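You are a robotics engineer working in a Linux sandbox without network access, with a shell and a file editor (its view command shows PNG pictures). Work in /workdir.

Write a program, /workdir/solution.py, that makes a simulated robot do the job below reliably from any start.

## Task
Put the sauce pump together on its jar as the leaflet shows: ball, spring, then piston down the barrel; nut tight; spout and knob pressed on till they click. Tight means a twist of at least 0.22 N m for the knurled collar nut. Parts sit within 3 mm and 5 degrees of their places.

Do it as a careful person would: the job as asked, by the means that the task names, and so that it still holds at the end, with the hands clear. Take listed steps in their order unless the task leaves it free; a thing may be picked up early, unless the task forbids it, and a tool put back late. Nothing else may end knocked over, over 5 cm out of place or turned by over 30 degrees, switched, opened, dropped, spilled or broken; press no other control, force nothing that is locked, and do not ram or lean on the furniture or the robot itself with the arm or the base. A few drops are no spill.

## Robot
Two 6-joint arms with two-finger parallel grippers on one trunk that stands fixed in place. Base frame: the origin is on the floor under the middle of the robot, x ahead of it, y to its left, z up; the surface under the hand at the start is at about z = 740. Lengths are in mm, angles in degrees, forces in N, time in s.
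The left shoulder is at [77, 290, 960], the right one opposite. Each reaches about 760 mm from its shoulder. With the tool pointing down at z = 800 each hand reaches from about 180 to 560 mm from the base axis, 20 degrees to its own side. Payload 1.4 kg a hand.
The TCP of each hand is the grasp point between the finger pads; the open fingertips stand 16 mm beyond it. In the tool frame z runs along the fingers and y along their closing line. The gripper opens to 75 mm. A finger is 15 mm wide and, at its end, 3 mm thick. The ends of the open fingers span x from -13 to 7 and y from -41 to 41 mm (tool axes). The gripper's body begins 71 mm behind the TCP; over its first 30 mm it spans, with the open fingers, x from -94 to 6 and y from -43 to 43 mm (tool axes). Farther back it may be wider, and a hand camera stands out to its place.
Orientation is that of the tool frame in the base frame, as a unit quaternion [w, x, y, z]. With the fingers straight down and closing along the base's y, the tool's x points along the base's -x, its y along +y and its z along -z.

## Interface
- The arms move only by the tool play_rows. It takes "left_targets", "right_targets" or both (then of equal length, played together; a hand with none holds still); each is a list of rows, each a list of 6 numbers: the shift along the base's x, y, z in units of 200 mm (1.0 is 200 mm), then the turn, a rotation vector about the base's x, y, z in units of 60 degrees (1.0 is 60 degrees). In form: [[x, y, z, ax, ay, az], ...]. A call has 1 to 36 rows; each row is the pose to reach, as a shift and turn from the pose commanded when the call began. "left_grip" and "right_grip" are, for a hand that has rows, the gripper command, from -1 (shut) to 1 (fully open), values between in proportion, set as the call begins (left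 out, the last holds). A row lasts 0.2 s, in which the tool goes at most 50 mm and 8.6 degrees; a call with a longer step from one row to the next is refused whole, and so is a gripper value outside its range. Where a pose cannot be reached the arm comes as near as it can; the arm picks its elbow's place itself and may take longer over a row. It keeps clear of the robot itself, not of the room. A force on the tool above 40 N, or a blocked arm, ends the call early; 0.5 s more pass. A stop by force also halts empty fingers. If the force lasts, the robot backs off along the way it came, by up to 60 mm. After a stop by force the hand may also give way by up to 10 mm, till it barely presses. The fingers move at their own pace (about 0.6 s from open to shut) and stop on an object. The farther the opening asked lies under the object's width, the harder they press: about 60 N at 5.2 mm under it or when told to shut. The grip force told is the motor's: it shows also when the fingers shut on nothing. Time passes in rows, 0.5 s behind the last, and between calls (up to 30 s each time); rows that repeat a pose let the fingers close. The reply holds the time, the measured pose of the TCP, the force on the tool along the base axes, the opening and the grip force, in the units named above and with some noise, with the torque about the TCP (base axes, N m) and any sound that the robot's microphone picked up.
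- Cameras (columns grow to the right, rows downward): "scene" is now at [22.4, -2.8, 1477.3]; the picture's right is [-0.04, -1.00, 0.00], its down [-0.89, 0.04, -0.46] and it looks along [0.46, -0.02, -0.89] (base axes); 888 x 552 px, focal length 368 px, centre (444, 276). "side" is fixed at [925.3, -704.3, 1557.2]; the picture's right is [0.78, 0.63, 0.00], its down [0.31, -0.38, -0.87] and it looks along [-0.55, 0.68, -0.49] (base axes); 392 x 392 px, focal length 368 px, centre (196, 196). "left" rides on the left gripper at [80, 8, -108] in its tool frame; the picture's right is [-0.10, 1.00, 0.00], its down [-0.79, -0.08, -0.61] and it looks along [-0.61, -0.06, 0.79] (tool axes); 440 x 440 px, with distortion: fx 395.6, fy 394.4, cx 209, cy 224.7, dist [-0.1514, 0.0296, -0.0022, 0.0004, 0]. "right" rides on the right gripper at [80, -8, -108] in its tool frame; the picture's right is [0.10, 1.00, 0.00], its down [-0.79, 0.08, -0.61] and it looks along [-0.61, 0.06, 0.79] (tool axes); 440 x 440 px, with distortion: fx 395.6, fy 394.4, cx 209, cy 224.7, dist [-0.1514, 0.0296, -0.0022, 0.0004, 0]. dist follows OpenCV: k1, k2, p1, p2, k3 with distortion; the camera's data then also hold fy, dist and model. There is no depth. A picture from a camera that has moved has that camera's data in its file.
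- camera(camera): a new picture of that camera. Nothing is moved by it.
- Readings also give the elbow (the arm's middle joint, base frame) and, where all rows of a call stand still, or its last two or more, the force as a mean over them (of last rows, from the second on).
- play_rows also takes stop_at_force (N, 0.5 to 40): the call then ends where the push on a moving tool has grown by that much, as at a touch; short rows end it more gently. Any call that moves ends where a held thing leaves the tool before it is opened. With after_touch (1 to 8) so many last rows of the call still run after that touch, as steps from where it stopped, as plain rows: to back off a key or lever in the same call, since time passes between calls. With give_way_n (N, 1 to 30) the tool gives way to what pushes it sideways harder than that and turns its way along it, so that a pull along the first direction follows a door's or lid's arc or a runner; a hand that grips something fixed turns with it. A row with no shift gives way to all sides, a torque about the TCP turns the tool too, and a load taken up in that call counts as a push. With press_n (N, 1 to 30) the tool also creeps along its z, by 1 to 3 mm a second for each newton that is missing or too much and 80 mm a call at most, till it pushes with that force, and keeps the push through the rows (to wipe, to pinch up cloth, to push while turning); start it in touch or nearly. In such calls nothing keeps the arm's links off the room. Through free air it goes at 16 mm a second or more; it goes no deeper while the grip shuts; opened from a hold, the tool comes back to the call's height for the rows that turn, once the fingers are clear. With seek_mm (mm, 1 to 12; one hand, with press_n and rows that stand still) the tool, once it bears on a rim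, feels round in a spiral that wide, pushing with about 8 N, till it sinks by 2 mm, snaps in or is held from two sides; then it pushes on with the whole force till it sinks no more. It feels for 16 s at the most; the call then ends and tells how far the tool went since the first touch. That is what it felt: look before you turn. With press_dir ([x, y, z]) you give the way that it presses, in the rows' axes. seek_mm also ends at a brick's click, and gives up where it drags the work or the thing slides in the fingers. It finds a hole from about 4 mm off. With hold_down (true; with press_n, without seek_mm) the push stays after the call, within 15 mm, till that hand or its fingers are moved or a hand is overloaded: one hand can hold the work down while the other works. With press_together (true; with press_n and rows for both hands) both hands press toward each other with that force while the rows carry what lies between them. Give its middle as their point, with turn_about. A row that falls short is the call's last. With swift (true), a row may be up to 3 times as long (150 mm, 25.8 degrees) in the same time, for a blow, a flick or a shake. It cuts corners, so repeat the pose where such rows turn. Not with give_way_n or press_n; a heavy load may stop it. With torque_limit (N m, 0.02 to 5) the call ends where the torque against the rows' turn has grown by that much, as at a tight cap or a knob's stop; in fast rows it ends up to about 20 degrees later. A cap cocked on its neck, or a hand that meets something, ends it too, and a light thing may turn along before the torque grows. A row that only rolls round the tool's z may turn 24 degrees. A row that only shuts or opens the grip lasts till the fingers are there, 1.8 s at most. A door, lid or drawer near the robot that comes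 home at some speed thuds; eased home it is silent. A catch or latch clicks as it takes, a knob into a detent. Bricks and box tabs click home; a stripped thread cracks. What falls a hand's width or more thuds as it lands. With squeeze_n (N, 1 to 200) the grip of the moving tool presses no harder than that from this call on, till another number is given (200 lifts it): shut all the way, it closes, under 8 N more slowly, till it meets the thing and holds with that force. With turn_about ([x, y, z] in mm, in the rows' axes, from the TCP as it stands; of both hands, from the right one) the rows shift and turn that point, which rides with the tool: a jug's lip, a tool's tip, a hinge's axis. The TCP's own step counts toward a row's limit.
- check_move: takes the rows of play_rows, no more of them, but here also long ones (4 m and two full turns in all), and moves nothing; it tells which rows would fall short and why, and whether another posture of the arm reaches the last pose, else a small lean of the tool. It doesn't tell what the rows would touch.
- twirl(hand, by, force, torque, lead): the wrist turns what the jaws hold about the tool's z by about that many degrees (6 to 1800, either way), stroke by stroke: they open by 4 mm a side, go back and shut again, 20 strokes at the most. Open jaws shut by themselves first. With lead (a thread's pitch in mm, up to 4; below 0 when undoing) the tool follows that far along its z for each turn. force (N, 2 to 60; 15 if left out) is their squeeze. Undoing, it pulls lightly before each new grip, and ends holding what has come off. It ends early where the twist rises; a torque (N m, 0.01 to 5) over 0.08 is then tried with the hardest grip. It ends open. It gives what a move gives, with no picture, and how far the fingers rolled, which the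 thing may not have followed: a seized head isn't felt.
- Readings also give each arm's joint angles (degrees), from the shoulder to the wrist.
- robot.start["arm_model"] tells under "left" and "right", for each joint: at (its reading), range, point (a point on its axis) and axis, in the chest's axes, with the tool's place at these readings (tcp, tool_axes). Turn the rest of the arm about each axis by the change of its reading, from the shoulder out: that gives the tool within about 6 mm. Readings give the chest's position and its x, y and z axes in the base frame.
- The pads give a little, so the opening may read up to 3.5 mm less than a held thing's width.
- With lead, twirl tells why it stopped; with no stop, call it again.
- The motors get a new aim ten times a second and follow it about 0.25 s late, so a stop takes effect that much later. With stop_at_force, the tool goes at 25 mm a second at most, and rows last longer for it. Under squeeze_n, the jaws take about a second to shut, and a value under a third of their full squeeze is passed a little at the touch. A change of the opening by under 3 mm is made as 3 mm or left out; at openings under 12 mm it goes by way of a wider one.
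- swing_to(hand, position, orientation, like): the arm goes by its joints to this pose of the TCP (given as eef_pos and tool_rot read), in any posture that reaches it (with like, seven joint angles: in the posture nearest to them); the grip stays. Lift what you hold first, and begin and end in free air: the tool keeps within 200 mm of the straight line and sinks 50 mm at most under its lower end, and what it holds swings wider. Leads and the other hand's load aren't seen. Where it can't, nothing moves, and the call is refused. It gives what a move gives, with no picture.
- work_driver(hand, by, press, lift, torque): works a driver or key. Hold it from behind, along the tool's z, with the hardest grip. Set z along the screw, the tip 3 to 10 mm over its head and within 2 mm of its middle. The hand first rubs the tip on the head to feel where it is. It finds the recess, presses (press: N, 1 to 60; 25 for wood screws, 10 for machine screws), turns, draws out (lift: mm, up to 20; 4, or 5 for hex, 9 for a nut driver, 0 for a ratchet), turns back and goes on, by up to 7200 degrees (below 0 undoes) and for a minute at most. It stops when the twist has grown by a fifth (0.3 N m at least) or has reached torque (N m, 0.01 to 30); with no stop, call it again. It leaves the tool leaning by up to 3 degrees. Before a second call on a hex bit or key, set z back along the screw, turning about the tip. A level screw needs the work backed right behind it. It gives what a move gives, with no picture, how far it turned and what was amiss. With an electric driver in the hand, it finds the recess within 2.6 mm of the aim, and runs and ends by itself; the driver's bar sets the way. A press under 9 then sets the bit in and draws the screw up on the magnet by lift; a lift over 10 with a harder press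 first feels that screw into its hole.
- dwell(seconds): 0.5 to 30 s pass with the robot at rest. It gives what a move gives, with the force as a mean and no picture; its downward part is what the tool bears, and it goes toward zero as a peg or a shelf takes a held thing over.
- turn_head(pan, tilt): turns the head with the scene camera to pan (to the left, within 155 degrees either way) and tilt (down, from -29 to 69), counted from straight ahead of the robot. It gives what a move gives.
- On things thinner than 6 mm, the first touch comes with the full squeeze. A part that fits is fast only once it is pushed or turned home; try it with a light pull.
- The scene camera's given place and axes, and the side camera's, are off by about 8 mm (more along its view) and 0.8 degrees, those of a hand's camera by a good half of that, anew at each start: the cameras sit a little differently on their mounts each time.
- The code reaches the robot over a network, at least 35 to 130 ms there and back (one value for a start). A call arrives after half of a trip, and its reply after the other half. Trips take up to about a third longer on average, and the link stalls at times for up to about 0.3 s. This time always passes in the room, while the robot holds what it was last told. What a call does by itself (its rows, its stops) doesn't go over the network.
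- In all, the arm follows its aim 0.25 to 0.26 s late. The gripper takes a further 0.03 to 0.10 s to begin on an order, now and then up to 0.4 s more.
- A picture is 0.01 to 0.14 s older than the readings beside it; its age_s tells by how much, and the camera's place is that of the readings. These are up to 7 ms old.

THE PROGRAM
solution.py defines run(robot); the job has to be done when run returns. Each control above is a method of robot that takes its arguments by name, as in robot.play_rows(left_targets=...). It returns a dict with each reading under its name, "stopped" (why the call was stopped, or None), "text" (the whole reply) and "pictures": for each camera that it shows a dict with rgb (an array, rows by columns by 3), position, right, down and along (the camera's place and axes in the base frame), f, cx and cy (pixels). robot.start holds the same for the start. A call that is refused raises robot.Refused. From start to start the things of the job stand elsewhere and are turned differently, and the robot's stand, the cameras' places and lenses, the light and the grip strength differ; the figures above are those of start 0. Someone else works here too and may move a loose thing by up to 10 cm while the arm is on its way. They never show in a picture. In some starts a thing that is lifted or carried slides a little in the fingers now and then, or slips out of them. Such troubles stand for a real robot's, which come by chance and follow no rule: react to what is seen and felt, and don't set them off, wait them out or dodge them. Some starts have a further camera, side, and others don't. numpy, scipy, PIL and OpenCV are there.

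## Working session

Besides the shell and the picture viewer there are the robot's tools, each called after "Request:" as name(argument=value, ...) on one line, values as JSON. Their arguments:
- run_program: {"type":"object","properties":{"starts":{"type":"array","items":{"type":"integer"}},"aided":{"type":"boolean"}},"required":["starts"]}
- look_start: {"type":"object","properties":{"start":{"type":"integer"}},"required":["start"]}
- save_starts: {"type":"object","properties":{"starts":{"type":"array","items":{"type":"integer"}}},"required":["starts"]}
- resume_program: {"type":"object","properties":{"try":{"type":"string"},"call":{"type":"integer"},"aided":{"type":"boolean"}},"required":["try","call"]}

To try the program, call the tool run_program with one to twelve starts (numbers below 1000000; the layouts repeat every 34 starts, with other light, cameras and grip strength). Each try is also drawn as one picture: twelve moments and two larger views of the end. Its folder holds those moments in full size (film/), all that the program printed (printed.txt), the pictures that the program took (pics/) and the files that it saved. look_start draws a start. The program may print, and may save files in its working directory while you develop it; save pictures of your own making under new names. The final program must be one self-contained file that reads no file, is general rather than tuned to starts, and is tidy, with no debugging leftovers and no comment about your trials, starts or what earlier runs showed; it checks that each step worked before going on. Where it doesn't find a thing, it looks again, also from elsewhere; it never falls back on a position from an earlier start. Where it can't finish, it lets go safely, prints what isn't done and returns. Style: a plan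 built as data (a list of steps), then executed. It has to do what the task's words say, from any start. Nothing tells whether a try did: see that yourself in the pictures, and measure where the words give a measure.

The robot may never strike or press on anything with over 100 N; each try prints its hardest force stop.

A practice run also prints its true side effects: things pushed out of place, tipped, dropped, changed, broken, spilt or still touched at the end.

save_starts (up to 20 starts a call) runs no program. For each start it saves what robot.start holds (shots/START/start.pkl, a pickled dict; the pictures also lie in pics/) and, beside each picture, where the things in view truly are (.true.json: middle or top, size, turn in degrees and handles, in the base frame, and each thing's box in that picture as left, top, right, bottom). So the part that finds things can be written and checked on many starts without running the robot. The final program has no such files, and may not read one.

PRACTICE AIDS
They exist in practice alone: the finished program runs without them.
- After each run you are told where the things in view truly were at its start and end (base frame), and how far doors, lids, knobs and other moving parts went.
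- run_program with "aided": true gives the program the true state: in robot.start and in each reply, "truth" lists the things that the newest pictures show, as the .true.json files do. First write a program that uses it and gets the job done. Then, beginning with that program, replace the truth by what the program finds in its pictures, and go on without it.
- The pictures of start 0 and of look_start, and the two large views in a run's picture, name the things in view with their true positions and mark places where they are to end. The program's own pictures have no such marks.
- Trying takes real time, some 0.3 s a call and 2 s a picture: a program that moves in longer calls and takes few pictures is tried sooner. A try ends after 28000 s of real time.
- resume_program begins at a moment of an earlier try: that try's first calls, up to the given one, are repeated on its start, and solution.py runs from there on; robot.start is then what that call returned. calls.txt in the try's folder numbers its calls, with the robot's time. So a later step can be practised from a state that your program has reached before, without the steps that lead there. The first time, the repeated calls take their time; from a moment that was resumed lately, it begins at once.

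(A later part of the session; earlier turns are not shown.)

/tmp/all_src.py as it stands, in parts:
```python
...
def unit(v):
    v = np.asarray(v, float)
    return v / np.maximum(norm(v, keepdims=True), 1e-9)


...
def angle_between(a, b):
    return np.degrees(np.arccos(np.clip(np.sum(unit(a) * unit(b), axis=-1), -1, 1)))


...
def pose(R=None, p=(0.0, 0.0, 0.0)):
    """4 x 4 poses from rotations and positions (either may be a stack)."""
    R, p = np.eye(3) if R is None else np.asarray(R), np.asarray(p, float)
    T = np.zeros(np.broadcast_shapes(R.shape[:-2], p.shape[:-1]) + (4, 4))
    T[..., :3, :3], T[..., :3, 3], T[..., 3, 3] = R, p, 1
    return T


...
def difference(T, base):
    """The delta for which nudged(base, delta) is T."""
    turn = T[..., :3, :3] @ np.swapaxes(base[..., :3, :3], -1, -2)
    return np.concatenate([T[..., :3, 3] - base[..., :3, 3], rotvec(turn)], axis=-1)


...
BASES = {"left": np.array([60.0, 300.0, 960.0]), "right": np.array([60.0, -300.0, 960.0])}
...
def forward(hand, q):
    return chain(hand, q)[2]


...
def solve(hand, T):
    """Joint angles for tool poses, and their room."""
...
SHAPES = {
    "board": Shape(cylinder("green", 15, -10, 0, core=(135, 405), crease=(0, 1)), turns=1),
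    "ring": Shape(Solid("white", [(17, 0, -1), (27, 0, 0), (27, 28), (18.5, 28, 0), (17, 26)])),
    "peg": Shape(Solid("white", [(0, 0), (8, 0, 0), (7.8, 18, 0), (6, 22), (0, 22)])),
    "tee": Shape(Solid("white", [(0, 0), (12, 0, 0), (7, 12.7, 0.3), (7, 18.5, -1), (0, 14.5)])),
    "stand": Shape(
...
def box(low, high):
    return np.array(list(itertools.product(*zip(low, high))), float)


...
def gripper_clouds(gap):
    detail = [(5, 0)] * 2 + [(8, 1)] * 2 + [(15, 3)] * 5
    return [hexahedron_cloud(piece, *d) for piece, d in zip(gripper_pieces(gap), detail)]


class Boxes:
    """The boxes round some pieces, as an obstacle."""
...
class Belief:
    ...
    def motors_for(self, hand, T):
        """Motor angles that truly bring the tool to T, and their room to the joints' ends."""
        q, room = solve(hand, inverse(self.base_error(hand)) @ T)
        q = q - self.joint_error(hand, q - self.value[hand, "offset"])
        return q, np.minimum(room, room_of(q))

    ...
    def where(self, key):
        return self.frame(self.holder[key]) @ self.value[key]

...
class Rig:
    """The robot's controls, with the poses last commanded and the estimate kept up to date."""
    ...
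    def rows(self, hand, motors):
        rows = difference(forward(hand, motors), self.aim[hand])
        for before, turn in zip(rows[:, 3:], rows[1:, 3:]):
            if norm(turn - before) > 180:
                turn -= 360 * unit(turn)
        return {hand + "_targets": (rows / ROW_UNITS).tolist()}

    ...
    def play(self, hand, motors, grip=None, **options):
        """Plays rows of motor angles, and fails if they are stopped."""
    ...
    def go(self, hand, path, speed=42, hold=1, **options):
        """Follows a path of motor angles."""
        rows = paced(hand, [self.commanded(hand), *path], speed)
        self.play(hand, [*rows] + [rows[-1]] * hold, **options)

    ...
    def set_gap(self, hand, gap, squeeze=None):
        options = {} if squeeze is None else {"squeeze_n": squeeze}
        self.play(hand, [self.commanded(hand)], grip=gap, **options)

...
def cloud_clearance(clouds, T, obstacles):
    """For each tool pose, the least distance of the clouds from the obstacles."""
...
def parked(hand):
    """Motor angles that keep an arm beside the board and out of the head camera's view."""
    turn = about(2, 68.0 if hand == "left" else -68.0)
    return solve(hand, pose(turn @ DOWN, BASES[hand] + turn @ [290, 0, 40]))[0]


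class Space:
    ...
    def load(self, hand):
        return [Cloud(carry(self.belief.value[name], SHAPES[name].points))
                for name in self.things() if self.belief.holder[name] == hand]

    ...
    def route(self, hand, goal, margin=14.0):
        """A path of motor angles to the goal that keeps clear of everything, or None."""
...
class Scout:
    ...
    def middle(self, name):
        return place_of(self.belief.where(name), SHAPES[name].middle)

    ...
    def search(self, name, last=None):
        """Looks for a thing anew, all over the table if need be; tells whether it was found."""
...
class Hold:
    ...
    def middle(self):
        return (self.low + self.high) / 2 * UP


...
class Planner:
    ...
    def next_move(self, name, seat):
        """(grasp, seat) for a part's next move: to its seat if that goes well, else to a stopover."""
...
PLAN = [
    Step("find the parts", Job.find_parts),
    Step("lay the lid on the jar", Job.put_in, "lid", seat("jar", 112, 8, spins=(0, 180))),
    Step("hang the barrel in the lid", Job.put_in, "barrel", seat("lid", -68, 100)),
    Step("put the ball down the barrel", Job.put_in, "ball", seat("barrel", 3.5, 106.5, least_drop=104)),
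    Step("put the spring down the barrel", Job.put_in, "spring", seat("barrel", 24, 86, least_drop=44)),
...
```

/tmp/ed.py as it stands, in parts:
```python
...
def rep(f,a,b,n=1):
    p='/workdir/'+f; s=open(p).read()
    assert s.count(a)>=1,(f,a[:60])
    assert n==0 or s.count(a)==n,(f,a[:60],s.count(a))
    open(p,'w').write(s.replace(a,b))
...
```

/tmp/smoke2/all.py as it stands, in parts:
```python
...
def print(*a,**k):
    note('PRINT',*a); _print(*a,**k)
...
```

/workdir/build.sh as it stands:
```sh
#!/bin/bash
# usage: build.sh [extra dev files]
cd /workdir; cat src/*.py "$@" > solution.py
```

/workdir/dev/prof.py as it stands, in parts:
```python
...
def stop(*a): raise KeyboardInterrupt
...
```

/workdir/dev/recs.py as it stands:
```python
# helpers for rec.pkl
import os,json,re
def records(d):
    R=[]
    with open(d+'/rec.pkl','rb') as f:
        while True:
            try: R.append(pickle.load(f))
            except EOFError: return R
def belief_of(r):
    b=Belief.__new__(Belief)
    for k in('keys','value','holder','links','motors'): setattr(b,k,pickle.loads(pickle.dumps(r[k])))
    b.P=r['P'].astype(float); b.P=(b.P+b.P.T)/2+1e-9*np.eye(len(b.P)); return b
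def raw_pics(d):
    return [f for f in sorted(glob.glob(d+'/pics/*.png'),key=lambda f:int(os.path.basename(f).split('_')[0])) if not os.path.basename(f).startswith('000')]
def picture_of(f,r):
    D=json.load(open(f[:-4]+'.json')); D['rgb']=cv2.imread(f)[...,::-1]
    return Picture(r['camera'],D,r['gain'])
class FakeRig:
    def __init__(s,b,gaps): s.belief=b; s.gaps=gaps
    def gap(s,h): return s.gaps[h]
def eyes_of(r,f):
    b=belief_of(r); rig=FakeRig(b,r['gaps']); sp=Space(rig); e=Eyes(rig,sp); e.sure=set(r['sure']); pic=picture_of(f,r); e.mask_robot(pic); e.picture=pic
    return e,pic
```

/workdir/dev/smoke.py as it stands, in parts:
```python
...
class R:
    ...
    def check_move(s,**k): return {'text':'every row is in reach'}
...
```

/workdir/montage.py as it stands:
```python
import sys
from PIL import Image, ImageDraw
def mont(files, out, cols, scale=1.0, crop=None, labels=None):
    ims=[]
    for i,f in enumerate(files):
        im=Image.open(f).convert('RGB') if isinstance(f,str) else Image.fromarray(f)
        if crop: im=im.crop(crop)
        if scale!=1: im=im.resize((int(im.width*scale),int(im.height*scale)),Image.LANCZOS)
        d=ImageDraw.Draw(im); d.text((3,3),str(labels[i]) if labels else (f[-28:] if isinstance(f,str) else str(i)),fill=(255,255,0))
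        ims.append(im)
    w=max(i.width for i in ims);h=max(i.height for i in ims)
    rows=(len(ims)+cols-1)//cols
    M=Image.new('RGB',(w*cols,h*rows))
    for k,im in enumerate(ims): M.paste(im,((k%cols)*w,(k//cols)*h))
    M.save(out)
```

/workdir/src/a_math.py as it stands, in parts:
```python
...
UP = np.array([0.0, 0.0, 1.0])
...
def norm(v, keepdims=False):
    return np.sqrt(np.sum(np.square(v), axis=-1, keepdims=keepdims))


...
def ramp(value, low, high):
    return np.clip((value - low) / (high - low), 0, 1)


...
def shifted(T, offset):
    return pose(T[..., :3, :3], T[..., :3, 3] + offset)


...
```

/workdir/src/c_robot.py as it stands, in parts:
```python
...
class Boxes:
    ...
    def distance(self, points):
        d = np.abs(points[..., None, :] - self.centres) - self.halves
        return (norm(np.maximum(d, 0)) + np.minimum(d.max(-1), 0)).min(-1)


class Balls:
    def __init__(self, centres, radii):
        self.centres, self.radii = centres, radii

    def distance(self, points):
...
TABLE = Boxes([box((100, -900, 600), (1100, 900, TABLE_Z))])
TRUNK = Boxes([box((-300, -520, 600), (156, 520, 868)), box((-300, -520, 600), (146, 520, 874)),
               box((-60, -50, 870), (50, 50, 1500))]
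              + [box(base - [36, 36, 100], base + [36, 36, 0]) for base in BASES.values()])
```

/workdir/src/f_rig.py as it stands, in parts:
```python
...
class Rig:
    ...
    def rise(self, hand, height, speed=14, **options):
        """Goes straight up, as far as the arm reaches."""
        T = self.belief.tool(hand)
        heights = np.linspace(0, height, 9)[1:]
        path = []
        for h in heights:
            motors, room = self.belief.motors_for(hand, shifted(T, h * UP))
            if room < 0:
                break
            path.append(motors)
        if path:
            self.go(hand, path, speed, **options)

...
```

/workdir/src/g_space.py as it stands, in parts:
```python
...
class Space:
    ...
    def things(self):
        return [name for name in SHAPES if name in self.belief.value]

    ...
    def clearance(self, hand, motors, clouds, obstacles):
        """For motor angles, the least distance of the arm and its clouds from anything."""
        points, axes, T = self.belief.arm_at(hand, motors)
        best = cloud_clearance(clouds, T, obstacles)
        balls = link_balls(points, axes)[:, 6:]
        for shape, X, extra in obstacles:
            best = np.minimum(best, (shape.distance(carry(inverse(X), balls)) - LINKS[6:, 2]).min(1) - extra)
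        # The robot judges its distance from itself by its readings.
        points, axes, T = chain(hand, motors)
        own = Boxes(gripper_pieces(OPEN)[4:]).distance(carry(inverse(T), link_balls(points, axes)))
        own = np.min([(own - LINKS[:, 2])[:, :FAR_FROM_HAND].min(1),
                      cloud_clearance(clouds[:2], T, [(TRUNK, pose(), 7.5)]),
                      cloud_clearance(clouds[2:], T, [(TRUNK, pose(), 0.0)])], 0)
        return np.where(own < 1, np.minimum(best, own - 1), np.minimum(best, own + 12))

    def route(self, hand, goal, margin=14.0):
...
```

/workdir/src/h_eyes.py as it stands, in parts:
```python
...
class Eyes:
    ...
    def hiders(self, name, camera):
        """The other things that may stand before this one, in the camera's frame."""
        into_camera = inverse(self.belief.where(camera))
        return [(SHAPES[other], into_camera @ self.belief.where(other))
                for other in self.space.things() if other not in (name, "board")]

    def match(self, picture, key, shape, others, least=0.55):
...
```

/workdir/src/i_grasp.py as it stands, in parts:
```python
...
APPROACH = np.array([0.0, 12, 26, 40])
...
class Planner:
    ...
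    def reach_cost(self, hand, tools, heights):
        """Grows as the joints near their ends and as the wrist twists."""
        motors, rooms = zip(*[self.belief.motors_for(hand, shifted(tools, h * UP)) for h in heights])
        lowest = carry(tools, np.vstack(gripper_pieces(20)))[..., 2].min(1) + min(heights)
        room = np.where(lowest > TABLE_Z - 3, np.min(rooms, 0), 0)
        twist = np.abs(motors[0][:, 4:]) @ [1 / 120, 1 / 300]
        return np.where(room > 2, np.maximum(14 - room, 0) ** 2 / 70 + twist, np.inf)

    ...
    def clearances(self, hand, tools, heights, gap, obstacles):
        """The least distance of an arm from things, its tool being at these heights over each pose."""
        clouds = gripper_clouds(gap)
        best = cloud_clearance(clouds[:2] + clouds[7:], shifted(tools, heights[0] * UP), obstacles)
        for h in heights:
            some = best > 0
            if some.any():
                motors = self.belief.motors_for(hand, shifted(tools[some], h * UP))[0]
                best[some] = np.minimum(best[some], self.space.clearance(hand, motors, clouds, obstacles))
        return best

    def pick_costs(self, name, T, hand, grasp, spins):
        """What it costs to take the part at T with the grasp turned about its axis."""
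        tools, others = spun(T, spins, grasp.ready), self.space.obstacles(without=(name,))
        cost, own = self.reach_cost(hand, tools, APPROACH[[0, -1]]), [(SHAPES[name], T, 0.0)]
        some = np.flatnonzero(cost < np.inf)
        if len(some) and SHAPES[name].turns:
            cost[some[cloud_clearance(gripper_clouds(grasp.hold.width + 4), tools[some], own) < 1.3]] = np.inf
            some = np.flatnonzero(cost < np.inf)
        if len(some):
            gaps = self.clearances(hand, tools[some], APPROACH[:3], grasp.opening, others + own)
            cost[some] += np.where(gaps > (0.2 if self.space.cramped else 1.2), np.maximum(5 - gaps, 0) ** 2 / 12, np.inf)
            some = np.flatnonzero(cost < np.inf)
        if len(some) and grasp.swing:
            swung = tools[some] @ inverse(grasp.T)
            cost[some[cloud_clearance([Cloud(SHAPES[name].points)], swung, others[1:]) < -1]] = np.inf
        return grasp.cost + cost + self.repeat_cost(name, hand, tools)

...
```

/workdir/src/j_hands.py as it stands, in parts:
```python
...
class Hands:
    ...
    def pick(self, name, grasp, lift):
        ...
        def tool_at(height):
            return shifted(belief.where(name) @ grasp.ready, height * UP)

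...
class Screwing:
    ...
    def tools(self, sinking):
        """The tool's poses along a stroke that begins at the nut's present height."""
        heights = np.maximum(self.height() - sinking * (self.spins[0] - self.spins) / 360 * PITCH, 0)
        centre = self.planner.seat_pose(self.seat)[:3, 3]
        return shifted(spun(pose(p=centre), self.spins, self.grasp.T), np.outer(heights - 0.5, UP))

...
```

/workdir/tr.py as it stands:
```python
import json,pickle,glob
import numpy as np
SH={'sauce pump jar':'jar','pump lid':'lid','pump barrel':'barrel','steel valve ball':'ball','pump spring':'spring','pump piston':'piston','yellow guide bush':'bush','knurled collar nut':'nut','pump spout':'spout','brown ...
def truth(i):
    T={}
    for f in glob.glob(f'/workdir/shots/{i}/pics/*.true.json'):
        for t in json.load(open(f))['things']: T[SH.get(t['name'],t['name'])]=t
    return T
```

```bash
cd /workdir && cat > /tmp/a.py <<'E'
exec(open('/workdir/dev/lib.py').read()); exec(open('/workdir/dev/recs.py').read())
np.set_printoptions(precision=1,suppress=True,linewidth=200)
for d in ('runs/032_start175','runs/032_start179'):
  for h in BASES:
    last=None
    for r in records(d):
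        q=r['motors'][h]
        if np.abs(q-parked(h)).max()<4 and (last is None or np.abs(q-last).max()>.05):
            print(d[-3:],h,r['n'],q-parked(h),difference(forward(h,q),forward(h,parked(h)))); last=q
E
python3 /tmp/a.py; sed -n '/^class Belief/,$p' src/e_belief.py | sed -n '1,200p'
```

```text
175 left 1 [ 0.  -0.3  0.5 -0.2  0.3  0.2] [-1.2 -0.6 -0.3  0.2  0.3  0.2]
175 left 4 [-0.5 -0.   0.4 -0.1  0.5  0.4] [ 0.6 -1.8 -1.5 -0.1  0.6 -0. ]
175 left 6 [-0.5 -0.   0.4 -0.   0.5  0.4] [ 0.6 -1.7 -1.3 -0.1  0.6 -0. ]
175 left 7 [-0.4  0.   0.3  0.   0.5  0.6] [ 0.6 -1.6 -1.2 -0.1  0.6  0.1]
175 left 18 [-0.2  0.   0.9 -0.6  0.3  0.4] [-0.  -1.  -3.6 -0.2  0.4  0.2]
175 left 88 [-0.2  0.1  0.5 -0.4 -0.3  0.2] [ 1.7 -0.7 -2.6 -0.3 -0.2  0.1]
175 right 1 [ 0.3  0.5 -0.2 -0.2 -0.2 -0.1] [ 1.5 -1.5 -1.9  0.   0.3  0.2]
175 right 2 [ 0.2  0.5 -0.2 -0.1 -0.1  0. ] [ 1.  -1.3 -1.7  0.1  0.2  0.2]
175 right 9 [ 0.  -0.4  0.5 -0.4 -0.2  0.1] [-0.7  0.2 -0.4 -0.3  0.1  0.2]
175 right 10 [ 0.  -0.3  0.4 -0.4 -0.2  0.2] [-0.7 -0.  -0.3 -0.3  0.1  0.2]
175 right 12 [ 0.  -0.3  0.4 -0.4 -0.2  0.2] [-0.6 -0.2 -0.2 -0.3  0.1  0.2]
175 right 14 [-0.  -0.4  0.5 -0.6 -0.3  0.2] [-0.7 -0.6 -0.5 -0.5  0.1  0.2]
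175 right 16 [-0.  -0.3  0.4 -0.5 -0.3  0.2] [-0.7 -0.7 -0.4 -0.5  0.1  0.2]
175 right 20 [-0.  -0.2  0.3 -0.4 -0.2  0.2] [-0.7 -0.8 -0.4 -0.3  0.1  0.2]
175 right 23 [-0.1 -0.2  0.3 -0.4 -0.1  0.3] [-0.7 -0.8 -0.5 -0.3 -0.1  0.2]
175 right 85 [-0.2 -0.2  0.3 -0.3 -0.   0.2] [-1.2 -0.2 -0.3 -0.2 -0.   0. ]
175 right 86 [-0.2 -0.3  0.3 -0.3  0.   0.3] [-1.2 -0.4 -0.2 -0.2 -0.1  0. ]
175 right 90 [-0.3 -0.2  0.2 -0.2  0.   0.3] [-1.4 -0.7  0.1 -0.2 -0.1  0. ]
179 left 1 [ 0.1 -0.3  0.3 -0.1  0.1 -0.3] [-1.5 -0.5  0.2  0.1  0.1 -0.2]
179 left 4 [ 0.   0.4 -0.  -0.   0.3 -0.2] [-0.8  0.9 -2.  -0.3  0.4 -0.2]
179 left 5 [ 0.   0.5 -0.1 -0.   0.3 -0.2] [-0.8  1.  -1.9 -0.3  0.4 -0.2]
179 left 8 [ 0.   0.4 -0.1 -0.   0.4 -0.2] [-0.9  1.1 -1.7 -0.2  0.4 -0.2]
179 left 10 [ 0.   0.5 -0.2  0.   0.4 -0. ] [-0.8  1.2 -1.5 -0.2  0.4 -0. ]
179 left 34 [ 0.1 -0.2  0.7 -0.4  0.1 -0.1] [-1.1 -0.9 -1.7 -0.1  0.1 -0. ]
179 right 1 [ 0.2 -0.3  0.4 -0.2 -0.1  0.3] [ 0.1  1.  -0.3 -0.1  0.1  0.4]
179 right 2 [ 0.1 -0.2  0.2 -0.1 -0.1  0.2] [-0.   0.6 -0.1 -0.1  0.1  0.3]
179 right 11 [-0.3  0.1  0.2 -0.2 -0.2  0.2] [-2.  -0.8 -1.4  0.   0.3 -0.1]
179 right 12 [-0.3  0.1  0.2 -0.1 -0.2  0.2] [-2.  -0.9 -1.2  0.   0.3 -0.1]
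179 right 13 [-0.3  0.1  0.1 -0.1 -0.2  0.1] [-2.  -0.9 -1.1  0.   0.3 -0.2]
179 right 15 [-0.3  0.1  0.1 -0.1 -0.2  0.1] [-2.1 -1.  -0.9  0.   0.3 -0.2]
179 right 18 [-0.3  0.1  0.  -0.  -0.2  0.1] [-2.1 -1.  -0.7  0.   0.3 -0.2]
179 right 20 [-0.4  0.1  0.  -0.1 -0.2  0.1] [-2.1 -1.1 -0.5 -0.   0.2 -0.2]
179 right 34 [ 0.4  0.2  0.6 -1.1  0.2 -0.6] [ 3.9 -1.1 -4.1 -0.2 -0.3 -0.1]
179 right 35 [ 0.4  0.3  0.5 -1.1  0.2 -0.6] [ 3.9 -1.3 -3.9 -0.2 -0.3 -0.1]
179 right 37 [ 0.4  0.2  0.5 -1.1  0.1 -0.5] [ 3.6 -1.6 -3.7 -0.3 -0.2 -0.1]
179 right 69 [ 0.3 -0.5  0.4 -0.  -0.  -0.1] [ 0.9  2.1  1.  -0.2 -0.   0.2]
179 right 83 [ 0.4 -0.4  0.1  0.1  0.1  0. ] [ 1.7  2.   1.6 -0.1 -0.2  0.4]
179 right 85 [ 0.4 -0.4  0.1  0.1  0.1  0.1] [ 1.6  1.8  1.7 -0.1 -0.2  0.4]
179 right 93 [ 0.1  0.1 -0.  -0.2  0.1  0.2] [ 1.1 -0.7 -0.4 -0.1 -0.2  0.3]
179 right 95 [ 0.1  0.1 -0.1 -0.2  0.1  0.2] [ 1.  -1.  -0.3 -0.1 -0.2  0.3]
179 right 104 [ 0.1  0.   0.  -0.2  0.1  0.3] [ 1.  -0.6 -0.4 -0.1 -0.2  0.4]
179 right 106 [ 0.   0.1 -0.1 -0.2  0.1  0.4] [ 0.6 -1.1 -0.2 -0.1 -0.2  0.4]
179 right 107 [-0.1  0.1 -0.  -0.3  0.2  0.4] [ 0.6 -1.4 -0.4 -0.2 -0.3  0.3]
179 right 109 [-0.1  0.2 -0.2 -0.2  0.1  0.4] [ 0.3 -1.5 -0.3 -0.1 -0.2  0.3]
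179 right 110 [-0.1  0.1 -0.1 -0.2  0.1  0.3] [ 0.2 -1.5 -0.4 -0.1 -0.2  0.2]
class Belief:
    """Kalman filter over blocks of six numbers: joint errors, camera mounts, things' poses.

    A thing's pose is given in the frame of its holder: a tool, another thing or the base.
    """

    def __init__(self, start):
        self.keys, self.value, self.holder = [], {}, {}
        self.P = np.zeros((0, 0))
        self.motors, self.links, self.nominal_mount = {}, {}, {}
        for hand in BASES:
            tool = reading_pose(start, hand)
            self.motors[hand] = self.links[hand] = solve(hand, tool)[0]
            camera = inverse(tool) @ camera_pose(start["pictures"][hand])
            self.nominal_mount[hand] = pose(rot(MOUNT_TURN[hand]), camera[:3, 3])
            self.put((hand, "offset"), np.zeros(6), np.diag(JOINT_OFFSETS ** 2))
            follows = np.zeros((6, len(self.P)))
            follows[:, self.span((hand, "offset"))] = TRIM
            self.put((hand, "base"), BASE_ERROR, spread_of(3, 2.5, 0.45, 0.05), follows=follows)
            self.put((hand, "flex"), FLEX.copy(), np.diag(FLEX_SPREAD ** 2))
            self.put((hand, "play"), np.zeros(6), np.diag(PLAY ** 2))
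            axes = in_axes(rot(MOUNT_TURN[hand]))
            self.put(hand, self.nominal_mount[hand], axes @ spread_of(3, 6, 0.4, 0.4) @ axes.T, hand)
            self.put(hand + " fingers", pose(), spread_of(0.25, 0.25, 0.05, 0.05), hand)

    def span(self, key):
        i = 6 * self.keys.index(key)
        return slice(i, i + 6)

    def put(self, key, value, spread, holder=None, follows=None):
        """Sets a block afresh; its error is follows @ (the state's error) plus spread."""
        if key not in self.keys:
            self.keys.append(key)
            self.P = np.pad(self.P, (0, 6))
        H = np.zeros((6, len(self.P)))
        if follows is not None:
            H[:, :follows.shape[1]] = follows
        rows, own = H @ self.P, H @ self.P @ H.T + spread
        s = self.span(key)
        self.P[s], self.P[:, s] = rows, rows.T
        self.P[s, s] = own
        self.value[key], self.holder[key] = value, holder

    def loosen(self, key, spread):
        s = self.span(key)
        self.P[s, s] += spread

    def follow(self, hand, tool_reading, via=()):
        """Takes in a new reading of an arm that went by way of the motor angles via."""
        motors = solve(hand, tool_reading)[0]
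        for q in [*via, motors]:
            self.links[hand] = np.clip(self.links[hand], q - BACKLASH, q + BACKLASH)
        keep = np.exp(-np.abs(motors - self.motors[hand]).sum() / 40)
        self.motors[hand] = motors
        follows = np.zeros((6, len(self.P)))
        follows[:, self.span((hand, "play"))] = keep * np.eye(6)
        self.put((hand, "play"), keep * self.value[hand, "play"],
                 (1 - keep ** 2) * np.diag(PLAY ** 2), follows=follows)

    def joint_error(self, hand, q):
        return (self.value[hand, "offset"] + self.value[hand, "play"]
                + self.value[hand, "flex"] * gravity_torques(hand, q))

    def base_error(self, hand):
        return nudged(pose(p=BASES[hand]), self.value[hand, "base"]) @ pose(p=-BASES[hand])

    def arm_at(self, hand, motors):
        """Points on the joints, their axes and the tool's pose, as they truly are."""
        points, axes, T = chain(hand, motors + self.joint_error(hand, motors))
        G = self.base_error(hand)
        return carry(G, points), axes @ G[:3, :3].T, G @ T

    def tool(self, hand):
        return self.arm_at(hand, self.links[hand])[2]

    def motors_for(self, hand, T):
        """Motor angles that truly bring the tool to T, and their room to the joints' ends."""
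        q, room = solve(hand, inverse(self.base_error(hand)) @ T)
        q = q - self.joint_error(hand, q - self.value[hand, "offset"])
        return q, np.minimum(room, room_of(q))

    def frame(self, holder):
        if holder is None:
            return pose()
        return self.tool(holder) if holder in BASES else self.where(holder)

    def where(self, key):
        return self.frame(self.holder[key]) @ self.value[key]

    def arm_jacobian(self, hand, point):
        points, axes, _ = self.arm_at(hand, self.links[hand])
        J = np.vstack([np.cross(axes, point - points).T * RAD, axes.T])
        H = np.zeros((6, len(self.P)))
        H[:, self.span((hand, "offset"))] = H[:, self.span((hand, "play"))] = J
        H[:, self.span((hand, "flex"))] = J * gravity_torques(hand, self.links[hand])
        H[:, self.span((hand, "base"))] = moved_to(BASES[hand], point)
        return H

    def frame_jacobian(self, holder, point):
        if holder is None:
            return np.zeros((6, len(self.P)))
        return self.arm_jacobian(holder, point) if holder in BASES else self.jacobian(holder, point)

    def jacobian(self, key, point):
        """How the state's error nudges a thing, in base axes and about point."""
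        H, F = self.frame_jacobian(self.holder[key], point), self.frame(self.holder[key])
        H[:, self.span(key)] = moved_to((F @ self.value[key])[:3, 3], point) @ in_axes(F[:3, :3])
        return H

    def relative(self, key, frame):
        """A thing's pose in the frame of another, and how the state's error nudges it there."""
        T, F = self.where(key), self.where(frame)
        H = in_axes(F[:3, :3].T) @ (self.jacobian(key, T[:3, 3]) - self.jacobian(frame, T[:3, 3]))
        return inverse(F) @ T, H

    def place(self, key, T, spread, like=None, holder=None):
        """Believes a thing to be at T (base frame), as surely as the thing like, plus spread."""
        H = self.frame_jacobian(None, T[:3, 3]) if like is None else self.jacobian(like, T[:3, 3])
        F = self.frame(holder)
        axes = in_axes(F[:3, :3].T)
        self.put(key, inverse(F) @ T, axes @ spread @ axes.T, holder,
                 axes @ (H - self.frame_jacobian(holder, T[:3, 3])))

    def forget(self, key):
        self.value.pop(key, None)

    def update(self, H, shift, information, noise):
        """A fit moved the quantity H @ state by shift, from a prior widened by noise."""
        S = H @ self.P @ H.T + noise
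        gain = self.P @ H.T @ np.linalg.inv(S)
        after = np.linalg.inv(np.linalg.inv(S) + information)
        self.P -= gain @ (S - after) @ gain.T
        self._shift(gain @ shift)

    def insist(self, H, residual, sigma):
        """Takes in that H @ (the state's error) is residual, give or take sigma."""
        gain = self.P @ H.T @ np.linalg.inv(H @ self.P @ H.T + np.diag(np.square(sigma)))
        self.P -= gain @ H @ self.P
        self._shift(gain @ residual)

    def _shift(self, deltas):
        self.P = (self.P + self.P.T) / 2
        for key, delta in zip(self.keys, deltas.reshape(-1, 6)):
            if key in self.value:
                value = self.value[key]
                self.value[key] = value + delta if value.ndim == 1 else nudged(value, delta)
```

```bash
cd /workdir && cat > dev/p11.py <<'E'

import re
def note(*a): pass
def run(robot):
    rig=Rig(robot); h='left'
    rig.go('right',[parked('right')])
    R=forward(h,[-52.3,27.8,23.8,-43.1,-12.6,51.5])[:3,:3]
    at=lambda x,z: solve(h,pose(R,[x,34.3,z]))[0]
    rig.go(h,[at(230,950)]); rig.set_gap(h,62.7,200)
    for x in (180,178,176,174,172):
        rig.go(h,[at(x,920)])
        q=[at(x,z) for z in (900,880,860,840,825,815,810,810)]
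        c=robot.check_move(**rig.rows(h,q))['text'][:110]
        try: rig.play(h,q); t='ok'
        except Failed as e: t=re.search('left hand.*',rig.reply['text']).group(0)[50:170]
        print(x,c,'|',t,rig.reply['left_eef_pos'])
        rig.go(h,[at(200,830),at(200,920)])
E
./build.sh dev/p11.py
```

```text
(no output)
```

Request:
run_program(starts=[175], aided=true)

```text
start 175: the program crashed; ended at 30 s after 23 calls; force stops 0; side effects: none; picture: runs/035_start175/film.png
truly, at the start (base frame, mm): sauce pump jar middle [389.0, -40.0, 810.0], turned 166.0 degrees; pump lid middle [374.0, 419.0, 766.0], turned 102.0 degrees; pump barrel middle [482.0, 311.0, 805.0], turned -101.0 degrees; steel valve ball middle [266.0, 215.0, 772.0], turned -91.0 degrees; pump spring middle [480.0, 209.0, 782.0], turned 176.0 degrees; pump piston middle [531.0, 171.0, 776.0], turned 16.0 degrees; yellow guide bush middle [181.0, 36.0, 756.0], turned 1.0 degrees; knurled collar nut middle [198.0, -275.0, 765.0], turned 180.0 degrees; pump spout middle [391.0, -271.0, 779.0], turned -71.0 degrees; brown pump knob middle [279.0, -342.0, 760.0], turned -147.0 degrees; green pump board middle [344.0, 54.0, 759.0], turned -91.0 degrees; sauce pump leaflet middle [646.0, 334.0, 873.0], turned -95.0 degrees
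truly, at the end (base frame, mm): sauce pump jar middle [389.0, -40.0, 810.0], turned 166.0 degrees; pump lid middle [374.0, 419.0, 766.0], turned 102.0 degrees; pump barrel middle [482.0, 311.0, 805.0], turned -101.0 degrees; steel valve ball middle [266.0, 215.0, 772.0], turned -91.0 degrees; pump spring middle [480.0, 209.0, 782.0], turned 176.0 degrees; pump piston middle [531.0, 171.0, 776.0], turned 16.0 degrees; yellow guide bush middle [181.0, 36.0, 756.0], turned 1.0 degrees; knurled collar nut middle [198.0, -275.0, 765.0], turned 180.0 degrees; pump spout middle [391.0, -271.0, 779.0], turned -71.0 degrees; brown pump knob middle [279.0, -342.0, 760.0], turned -147.0 degrees; green pump board middle [344.0, 54.0, 759.0], turned -91.0 degrees
180 every row is in reach | ok [181.2, 33.1, 812.0]
178 every row is in reach | ok [178.3, 33.4, 811.9]
176 every row is in reach | ok [176.5, 33.0, 811.6]
174 left hand would fall short: row 3, 4, 5, 6, 7, 8 (row 3: the arm would meet the robot's body; short by 13.0 mm | rm can: row 3 (row 3: the arm would meet the robot's body; short by 11.0 mm and 0.0 degrees) [175.6, 34.3, 873.7]
172 left hand would fall short: row 3, 4, 5, 6, 7, 8 (row 3: the arm would meet the robot's body; short by 18.0 mm | rm can: row 3 (row 3: the arm would meet the robot's body; short by 18.0 mm and 0.0 degrees) [171.2, 33.3, 877.7]
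Traceback (most recent call last):
  File "solution.py", line 3024, in run
    rig.go(h,[at(200,830),at(200,920)])
    ~~~~~~^^^^^^^^^^^^^^^^^^^^^^^^^^^^^
  File "solution.py", line 1232, in go
    self.play(hand, [*rows] + [rows[-1]] * hold, **options)
    ~~~~~~~~~^^^^^^^^^^^^^^^^^^^^^^^^^^^^^^^^^^^^^^^^^^^^^^
  File "solution.py", line 1226, in play
    raise Failed(f"the {hand} arm was stopped: {stop}")
<run_path>.Failed: the left arm was stopped: out of reach
```

```bash
cd /workdir && python3 - <<'E'
s=open('/tmp/a.py').read()
E
cat > /tmp/a.py <<'E'
exec(open('/workdir/dev/lib.py').read()); import re
D=[d for f in('031_start0','033_start0','033_start1') for d in pickle.load(open(f'runs/{f}/chk.pkl','rb'))]
S=[]
for gap,T,t in D:
    m=re.search(r'short: row (\d+)',t)
    if not m: continue
    k=int(m.group(1))-1
    if k<1 or 'body' not in t or abs(T[0,1,3])>300: continue
    s=float(re.search(r'short by ([\d.]+)',t).group(1))
    X=T[k].copy(); X[:3,3]-=s*unit(T[k,:3,3]-T[k-1,:3,3]); S.append((gap,X,s))
print(np.percentile([s[2] for s in S],[0,10,50,90,100]))
for lo,fx,ex in ((800,156,10.5),(803,156,10.5),(798,156,10.5),(795,156,10.5)):
    TR=Boxes([box((-300,-520,lo),(fx,520,868)),box((-300,-520,600),(140,520,874))])
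    d=np.array([[min(cloud_clearance([c],X[None],[(TR,pose(),ex if j<4 else 0)])[0],25) for j,c in enumerate(gripper_clouds(g))] for g,X,_ in S]); j=d.argmin(1)
    print(lo,' | '.join('%d: n%d %s'%(k,(j==k).sum(),np.percentile(d.min(1)[j==k],[5,50,95,99]).round(1)) for k in range(9) if (j==k).any()))
E
python3 /tmp/a.py
```

```text
[3. 3. 4. 5. 7.]
800 0: n187 [-7.1 -1.1  0.1  0.8] | 1: n161 [-4.2 -1.2  0.   0.3] | 2: n93 [-9.8 -2.5 -0.9 -0.7] | 3: n82 [-7.4 -2.3 -0.8 -0.4] | 4: n55 [-10.6  -5.9  -2.5  -0.8] | 7: n197 [-26.6 -18.   -5.2  -2.5]
803 0: n183 [-7.2 -1.1  1.4  2.2] | 1: n154 [-4.5 -1.2  0.9  1.7] | 2: n95 [-9.8 -2.3  0.   0.4] | 3: n89 [-7.3 -1.8  0.2  1.1] | 4: n54 [-10.6  -5.9  -2.4  -0.7] | 7: n200 [-26.6 -17.9  -4.5  -1.6]
798 0: n187 [-7.1 -1.2 -0.4 -0.2] | 1: n167 [-4.2 -1.3 -0.5 -0.2] | 2: n93 [-9.8 -2.8 -1.2 -1. ] | 3: n79 [-7.5 -2.8 -1.4 -0.7] | 4: n53 [-10.6  -6.1  -2.9  -1.5] | 7: n196 [-26.6 -18.1  -5.3  -3. ]
795 0: n195 [-6.8 -1.5 -0.5 -0.3] | 1: n170 [-4.1 -1.5 -0.6 -0.4] | 2: n85 [-9.9 -3.3 -1.6 -1.1] | 3: n77 [-7.5 -3.4 -1.9 -1.4] | 4: n53 [-10.6  -6.1  -2.9  -1.5] | 7: n195 [-26.6 -18.1  -5.3  -3.5]
```

```bash
cd /workdir && grep -n "hides\|hiders" src/*.py | cut -c1-170; sed -n '/^class View/,/^def fit_shape/p' src/d_vision.py; grep -n -A12 "def hides" src/b_shapes.py | head -70
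```

```text
src/b_shapes.py:126:    def hides(self, points, eye, slack):
src/b_shapes.py:127:        """Which points (in the part's frame) this solid hides from the eye."""
src/b_shapes.py:204:    def hides(self, points, eye, slack=-0.35):
src/b_shapes.py:205:        return np.any([solid.hides(points, eye, slack) for solid in self.solids], 0)
src/c_robot.py:49:    def hides(self, points, eye):
src/d_vision.py:190:        own = ~shape.hides(points, eye)
src/d_vision.py:195:            seen[some] = ~other.hides(carry(relative, points[some]), place_of(relative, eye), -0.6)
src/h_eyes.py:70:    def hiders(self, name, camera):
src/h_eyes.py:96:        view = View(picture, shape, T, self.hiders(name, picture.camera))
src/h_eyes.py:104:                fit = self.match(picture, name, SHAPES[name], self.hiders(name, picture.camera), least)
src/h_find.py:179:        best, others, shape = (0, None, None), self.eyes.hiders(name, picture.camera), SHAPES[name]
src/h_scout.py:195:            for other, X in self.eyes.hiders("jar", picture.camera):
src/h_scout.py:196:                seen &= ~other.hides(carry(inverse(X), points), inverse(X)[:3, 3], 2)
class View:
    """A shape as a picture should show it, at the pose T in the camera's frame."""

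    def __init__(self, picture, shape, T, others=(), by_coils=False):
        self.picture, self.shape, self.T = picture, shape, T
        self.depth = max(place_of(T, shape.middle)[2], 40.0)
        eye = inverse(T)[:3, 3]
        spacing = min(max(4 * self.depth / picture.focal[0], shape.size / 28), shape.spacing)
        rows = np.vstack([solid.outline(eye, spacing) for solid in shape.solids])
        facing = np.sum(shape.normals * unit(eye - shape.points), -1) > 0.25
        facing = np.flatnonzero(facing)[::max(1, facing.sum() // 120)]
        points = np.vstack([rows[:, :3], shape.points[facing]])
        own = ~shape.hides(points, eye)
        seen = own & (carry(T, points)[:, 2] > 20)
        for other, other_T in others:
            relative = inverse(other_T) @ T
            some = np.flatnonzero(seen)
            seen[some] = ~other.hides(carry(relative, points[some]), place_of(relative, eye), -0.6)
        self.whole = rows[own[:len(rows)], 9].sum() + 1e-6
        self.rows, self.skin = rows[seen[:len(rows)]], facing[seen[len(rows):]]
        self.wiry, self.edges = shape.solids[0].colour == "wire", picture.edges
        if self.wiry:
            self.wire, self.edges = picture.coils(coil_step(picture, T)) if by_coils else picture.wire(self.depth)

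    def colour(self, name):
        return self.wire if name == "wire" else self.picture.colours[name]

    def lines(self, T):
        """Camera-frame points, pixels and outward pixel normals of the edges at pose T."""
        points = carry(T, self.rows[:, :3])
        uv = self.picture.project(points)
        along, outward = [self.picture.project(points + 0.2 * self.rows[:, k:k + 3] @ T[:3, :3].T) - uv
                          for k in (3, 6)]
        normals = unit(along[:, ::-1] * [1, -1])
        return points, uv, normals * np.where(np.sum(normals * outward, -1) < 0, -1, 1)[:, None]

    def share(self):
        """How much of the outline is in sight."""
        points, uv, _ = self.lines(self.T)
        return self.rows[self.picture.shows(uv, points[:, 2]), 9].sum() / self.whole

    def scores(self, shifts, T=None):
        """How well edges and colours agree (0 to 1 each) for pixel shifts of the model."""
        T, picture = self.T if T is None else T, self.picture
        shifts = np.asarray(shifts, int)

        def mean_of(maps, layers, points, weights):
            ij = np.rint(picture.project(points)).astype(int)[None] + shifts[:, None]
            shown = picture.shows(ij, points[:, 2]) * weights
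            ij = np.clip(ij, 0, picture.size - 1)
            total = (maps[layers, ij[..., 1], ij[..., 0]] * shown).sum(1)
            missing = 0.25 * (weights.sum() - shown.sum(1)) + 1
            return (total + 0.1 * missing) / (shown.sum(1) + missing)

        points, uv, normals = self.lines(T)
        step = 1 if len(shifts) == 1 else max(1, len(uv) // 110)
        layers = np.rint(heading(normals) / 22.5).astype(int) % 8
        edge = mean_of(self.edges.oriented(), layers[::step], points[::step], self.rows[::step, 9])
        if len(self.skin) == 0:
            return edge, 0 * edge
        names, layers = np.unique(self.shape.colours[self.skin], return_inverse=True)
        inner = carry(T, self.shape.points[self.skin])
        weights = np.array([COLOUR_WEIGHT.get(name, 1.0) for name in names])[layers]
        colour = mean_of(np.stack([self.colour(n) for n in names]), layers, inner, weights)
        return edge, colour

    def jacobian(self, T):
        """Pixels along the edges' normals for each unit of a nudge to T."""
        points, uv, normals = self.lines(T)
        scaled = normals * self.picture.focal / points[:, 2:]
        pull = np.c_[scaled, -np.sum(scaled * points[:, :2], -1) / points[:, 2]]
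        return np.c_[pull, np.cross(points - T[:3, 3], pull) * RAD], uv, normals


COLOUR_WEIGHT = {"steel": 0.35}


@dataclass
class Fit:
    T: np.ndarray            # the pose found, in the camera's frame
    information: np.ndarray  # what the edges tell about a nudge to it
    matched: float           # share of the edges in sight that were found
    colour: float
    surprise: float          # squared Mahalanobis distance from the expected pose
    share: float
    accepted: bool = False

    @property
    def merit(self):
        return self.matched + 0.6 * self.colour - 0.006 * self.surprise


def refine(view, T, expected, spread, widths):
    """Moves the model from T onto the nearest edges, held by the prior (expected, spread)."""
    stiffness = np.zeros((7, 7))
    stiffness[:6, :6] = np.linalg.inv(spread)
    stiffness[6, 6] = 1 / (0.8 if view.wiry else 0.3) ** 2
    swell, offsets = 0.0, np.arange(-9, 9.1, 0.5)
    for width in widths:
        J, uv, normals = view.jacobian(T)
        J = np.c_[J, view.rows[:, 10]]
        across, strength = view.edges.profiles(uv, normals, offsets)
        left, middle, right = across[:, :-2], across[:, 1:-1], across[:, 2:]
        peak = (middle > left) & (middle >= right)
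        places = offsets[1:-1] + 0.25 * (right - left) / np.maximum(2 * middle - left - right, 1e-6) * peak
        quality = peak * strength[:, 1:-1] ** 2
        base = view.rows[:, 9] * view.picture.shows(uv, carry(T, view.rows[:, :3])[:, 2])
        scale = min(1.0, 45 / max(base.sum(), 1)) / (1.0 if view.wiry else 0.55) ** 2
        off = np.r_[difference(T, expected), swell]
        step = np.zeros(7)
        for _ in range(4):
            misses = places - (J @ step + swell * J[:, 6])[:, None]
            odds = quality * np.exp(-0.5 * (misses / width) ** 2)
            found = odds.sum(1) / (odds.sum(1) + 0.04)
            miss = (odds * misses).sum(1) / (odds.sum(1) + 1e-9)
            weighted = J.T * base * found * scale
            step += np.linalg.solve(weighted @ J + stiffness, weighted @ miss - stiffness @ (off + step))
        T, swell = nudged(T, step[:6]), swell + step[6]
    full = weighted @ J
    information = full[:6, :6] - np.outer(full[:6, 6], full[6, :6]) / (full[6, 6] + stiffness[6, 6])
    off = difference(T, expected)
    return Fit(T, information, float(base @ found / (base.sum() + 2)),
               float(view.scores([[0, 0]], T)[1][0]), float(off @ stiffness[:6, :6] @ off),
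               float(base.sum() / view.whole))


def fit_shape(picture, shape, expected, spread, others=()):
126:    def hides(self, points, eye, slack):
127-        """Which points (in the part's frame) this solid hides from the eye."""
128-        ray = unit(eye - points)
129-        closest = np.sum((self.middle - points) * ray, -1)
130-        miss = norm(points + closest[:, None] * ray - self.middle)
131-        half = np.sqrt(np.maximum((self.radius + 3) ** 2 - miss ** 2, 0))
132-        start, end = np.maximum(closest - half, 0.8), np.minimum(closest + half, norm(eye - points))
133-        hidden, some = np.zeros(len(points), bool), np.flatnonzero(end > start)
134-        if len(some):
135-            steps = np.linspace(0, 1, int(np.clip(self.radius, 14, 60))) ** 1.4
136-            t = start[some, None] + np.outer((end - start)[some], steps)
137-            samples = points[some, None] + t[..., None] * ray[some, None]
138-            hidden[some] = self.distance(samples).min(1) < slack
--
204:    def hides(self, points, eye, slack=-0.35):
205-        return np.any([solid.hides(points, eye, slack) for solid in self.solids], 0)
206-
207-
```

```bash
cd /workdir && cat > /tmp/e6.py <<'E'
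exec(open('dev/ed.py').read())
rep('src/c_robot.py','''        return (norm(np.maximum(d, 0)) + np.minimum(d.max(-1), 0)).min(-1)
''','''        return (norm(np.maximum(d, 0)) + np.minimum(d.max(-1), 0)).min(-1)

    def hides(self, points, eye, slack):
        faces = self.centres[:, None] + (self.halves[:, None] + slack) * [[-1], [1]]
        shares = (faces - eye) / (points - eye + 1e-9)[:, None, None]
        return np.any(np.maximum(shares.min(2).max(-1), 0) < np.minimum(shares.max(2).min(-1), 1), -1)
''')
rep('src/c_robot.py','''TRUNK = Boxes([box((-300, -520, 600), (156, 520, 868)), box((-300, -520, 600), (146, 520, 874)),
               box((-60, -50, 870), (50, 50, 1500))]
              + [box(base - [36, 36, 100], base + [36, 36, 0]) for base in BASES.values()])
''','''TRUNK = Boxes([box((-300, -520, 798), (156, 520, 868)), box((-300, -520, 600), (142, 520, 874)),
               box((-60, -50, 870), (50, 50, 1500))]
              + [box(base - [36, 36, 100], base + [36, 36, 0]) for base in BASES.values()])


def over(T, height):
    """Tool poses so much higher; beside the trunk they also draw away from its beam."""
    return shifted(T, height * (UP + 0.35 * ramp(T[..., 0, 3:], 200, 188) * [1, 0, 0]))
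''')
rep('src/g_space.py','''                      cloud_clearance(clouds[:2], T, [(TRUNK, pose(), 7.5)]),
                      cloud_clearance(clouds[2:], T, [(TRUNK, pose(), 0.0)])], 0)
        return np.where(own < 1, np.minimum(best, own - 1), np.minimum(best, own + 12))
''','''                      cloud_clearance(clouds[:4], T, [(TRUNK, pose(), 10.5)]),
                      cloud_clearance(clouds[4:], T, [(TRUNK, pose(), 0.0)])], 0)
        return np.minimum(best, np.maximum(2 * own - 1, own - 1))
''')
rep('src/h_eyes.py','''        return [(SHAPES[other], into_camera @ self.belief.where(other))
                for other in self.space.things() if other not in (name, "board")]
''','''        return [(SHAPES[other], into_camera @ self.belief.where(other)) for other in self.space.things()
                if other not in (name, "board")] + [(TRUNK, into_camera)] * (camera in BASES)
''')
rep('src/f_rig.py','self.belief.motors_for(hand, shifted(T, h * UP))','self.belief.motors_for(hand, over(T, h))')
rep('src/f_rig.py','"""Goes straight up, as far','"""Goes up, as far')
rep('src/i_grasp.py','self.belief.motors_for(hand, shifted(tools, h * UP))','self.belief.motors_for(hand, over(tools, h))')
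rep('src/i_grasp.py','shifted(tools, heights[0] * UP)','over(tools, heights[0])')
rep('src/i_grasp.py','shifted(tools[some], h * UP)','over(tools[some], h)')
rep('src/i_grasp.py','self.clearances(hand, tools[some], APPROACH[:3], grasp.opening','self.clearances(hand, tools[some], APPROACH, grasp.opening')
rep('src/j_hands.py','return shifted(belief.where(name) @ grasp.ready, height * UP)','return over(belief.where(name) @ grasp.ready, height)')
E
python3 /tmp/e6.py; grep -n "over\b" src/*.py | grep -v '"""\|#' | cut -c1-140; grep -n -A6 "^def shifted\|^def ramp" src/a_math.py
```

```text
src/c_robot.py:126:def over(T, height):
src/f_rig.py:112:            motors, room = self.belief.motors_for(hand, over(T, h))
src/h_scout.py:139:    def find_over(self, name, T, holder, top):
src/i_grasp.py:157:        motors, rooms = zip(*[self.belief.motors_for(hand, over(tools, h)) for h in heights])
src/i_grasp.py:171:        best = cloud_clearance(clouds[:2] + clouds[7:], over(tools, heights[0]), obstacles)
src/i_grasp.py:175:                motors = self.belief.motors_for(hand, over(tools[some], h))[0]
src/j_hands.py:56:            return over(belief.where(name) @ grasp.ready, height)
src/j_hands.py:189:        over = mouth + (28 if self.belief.motors_for(self.hand, self.tool_at(mouth + 28))[1] > 3 else 14)
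src/j_hands.py:191:        self.hands.space.reach(self.hand, [self.tool_at(over), self.tool_at(self.drop)])
src/k_job.py:62:        return self.scout.find_over(name, T, seat.holder, seat.mouth + 10) and self.sits(name, seat)
src/k_job.py:138:    Step("press the spout on, over the label", Job.press_on, "spout",
43:def ramp(value, low, high):
44-    return np.clip((value - low) / (high - low), 0, 1)
45-
46-
47-def wrap(angle):
48-    return (angle + 180) % 360 - 180
49-
--
108:def shifted(T, offset):
109-    return pose(T[..., :3, :3], T[..., :3, 3] + offset)
110-
111-
112-def nudged(T, delta):
113-    """T shifted by delta[:3] and turned about its own origin by delta[3:]."""
114-    return pose(rot(delta[3:]) @ T[:3, :3], T[:3, 3] + delta[:3])
```

```bash
cd /workdir && sed -i 's/\bover(T, height)/raised(T, height)/; s/\bover(T, h)/raised(T, h)/; s/\bover(tools/raised(tools/; s/return over(belief/return raised(belief/' src/*.py && grep -n "raised(" src/*.py | cut -c1-120; cat > /tmp/a.py <<'E'
exec(open('/workdir/dev/plan.py').read().split("if __name__")[0]); exec(open('/workdir/dev/recs.py').read())
np.set_printoptions(precision=1,suppress=True,linewidth=200)
for s,run in ((175,'032'),(176,'032'),(141,'030'),(142,'030')):
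  for dx in (0,-5,-9):
    job=load(s,glob.glob(f'runs/{run}_start{s}/cp06_*')[0]); b=job.belief
    b.value['bush']=shifted(b.value['bush'],[dx,0,0])
    for h in BASES: job.rig.aim[h]=forward(h,parked(h)); b.links[h]=b.motors[h]=parked(h)
    out=[]
    for k in range(3):
        try: g,stop=job.planner.next_move('bush',PLAN[6].seat)
        except Failed: out.append('FAIL'); break
        T=b.where('bush')@g.ready; job.planner.tried.append(('bush',g.hand,T))
        q=b.motors_for(g.hand,raised(T,40))[0]; path=job.space.route(g.hand,q)
        out.append('%s %.1f w%d x%.0f v%.0f %s%s %s'%(g.hand[0],g.cost,g.hold.width,T[0,3],angle_between(T[:3,2],-UP),stop.holder,'C'*job.space.cramped,len(path) if path else 'NOWAY'))
    print(s,dx,job.scout.middle('bush'),out,flush=True)
E
time python3 /tmp/a.py
```

```text
src/c_robot.py:126:def raised(T, height):
src/f_rig.py:112:            motors, room = self.belief.motors_for(hand, raised(T, h))
src/i_grasp.py:157:        motors, rooms = zip(*[self.belief.motors_for(hand, raised(tools, h)) for h in heights])
src/i_grasp.py:171:        best = cloud_clearance(clouds[:2] + clouds[7:], raised(tools, heights[0]), obstacles)
src/i_grasp.py:175:                motors = self.belief.motors_for(hand, raised(tools[some], h))[0]
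src/j_hands.py:56:            return raised(belief.where(name) @ grasp.ready, height)
175 0 [176.9  39.6 755.5] ['l 4.9 w21 x169 v13 barrel 3', 'r 5.4 w41 x174 v13 barrel 4', 'l 6.9 w21 x169 v13 barrel 3']
175 -5 [171.9  39.6 755.5] ['l 5.5 w41 x169 v13 barrel 3', 'l 7.5 w41 x169 v13 barrel 3', 'l 9.5 w41 x169 v13 barrel 3']
175 -9 [167.9  39.6 755.5] ['l 7.7 w41 x166 v13 barrelC 3', 'l 9.7 w41 x166 v13 barrelC 3', 'l 11.7 w41 x166 v13 barrelC 3']
176 0 [179.3 -40.5 755.3] ['l 4.2 w21 x171 v14 barrel 4', 'l 4.3 w21 x171 v14 barrel 3', 'r 5.3 w41 x176 v11 barrel 3']
176 -5 [174.3 -40.5 755.3] ['l 4.4 w21 x166 v11 barrel 3', 'r 5.7 w41 x171 v11 barrel 3', 'l 5.7 w21 x165 v26 barrel 3']
176 -9 [170.3 -40.5 755.3] ['l 5.4 w41 x167 v11 barrel 3', 'l 7.4 w41 x167 v11 barrel 3', 'l 7.6 w41 x164 v26 barrel 3']
141 0 [182.4  35.7 756.8] ['l 5.2 w21 x175 v13 barrel 3', 'r 5.4 w41 x179 v13 barrel 4', 'l 7.2 w21 x175 v13 barrel 3']
141 -5 [177.4  35.7 756.8] ['l 5.4 w41 x174 v13 barrel 3', 'l 7.4 w41 x174 v13 barrel 3', 'l 9.4 w41 x174 v13 barrel 3']
141 -9 [173.4  35.7 756.8] ['FAIL']
142 0 [180.1 -40.9 755.2] ['l 4.3 w21 x172 v13 barrel 3', 'r 4.7 w21 x172 v13 barrel 3', 'l 5.7 w21 x172 v27 barrel 3']
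142 -5 [175.1 -40.9 755.2] ['l 5.3 w21 x167 v13 barrel 3', 'r 5.4 w41 x172 v13 barrel 3', 'l 6.7 w21 x167 v27 barrel 3']
142 -9 [171.1 -40.9 755.2] ['l 5.4 w41 x168 v13 barrel 3', 'l 7.4 w41 x168 v13 barrel 3', 'l 8.5 w41 x166 v27 barrel 3']
real	1m22.529s
user	1m22.281s
sys	0m0.360s
```

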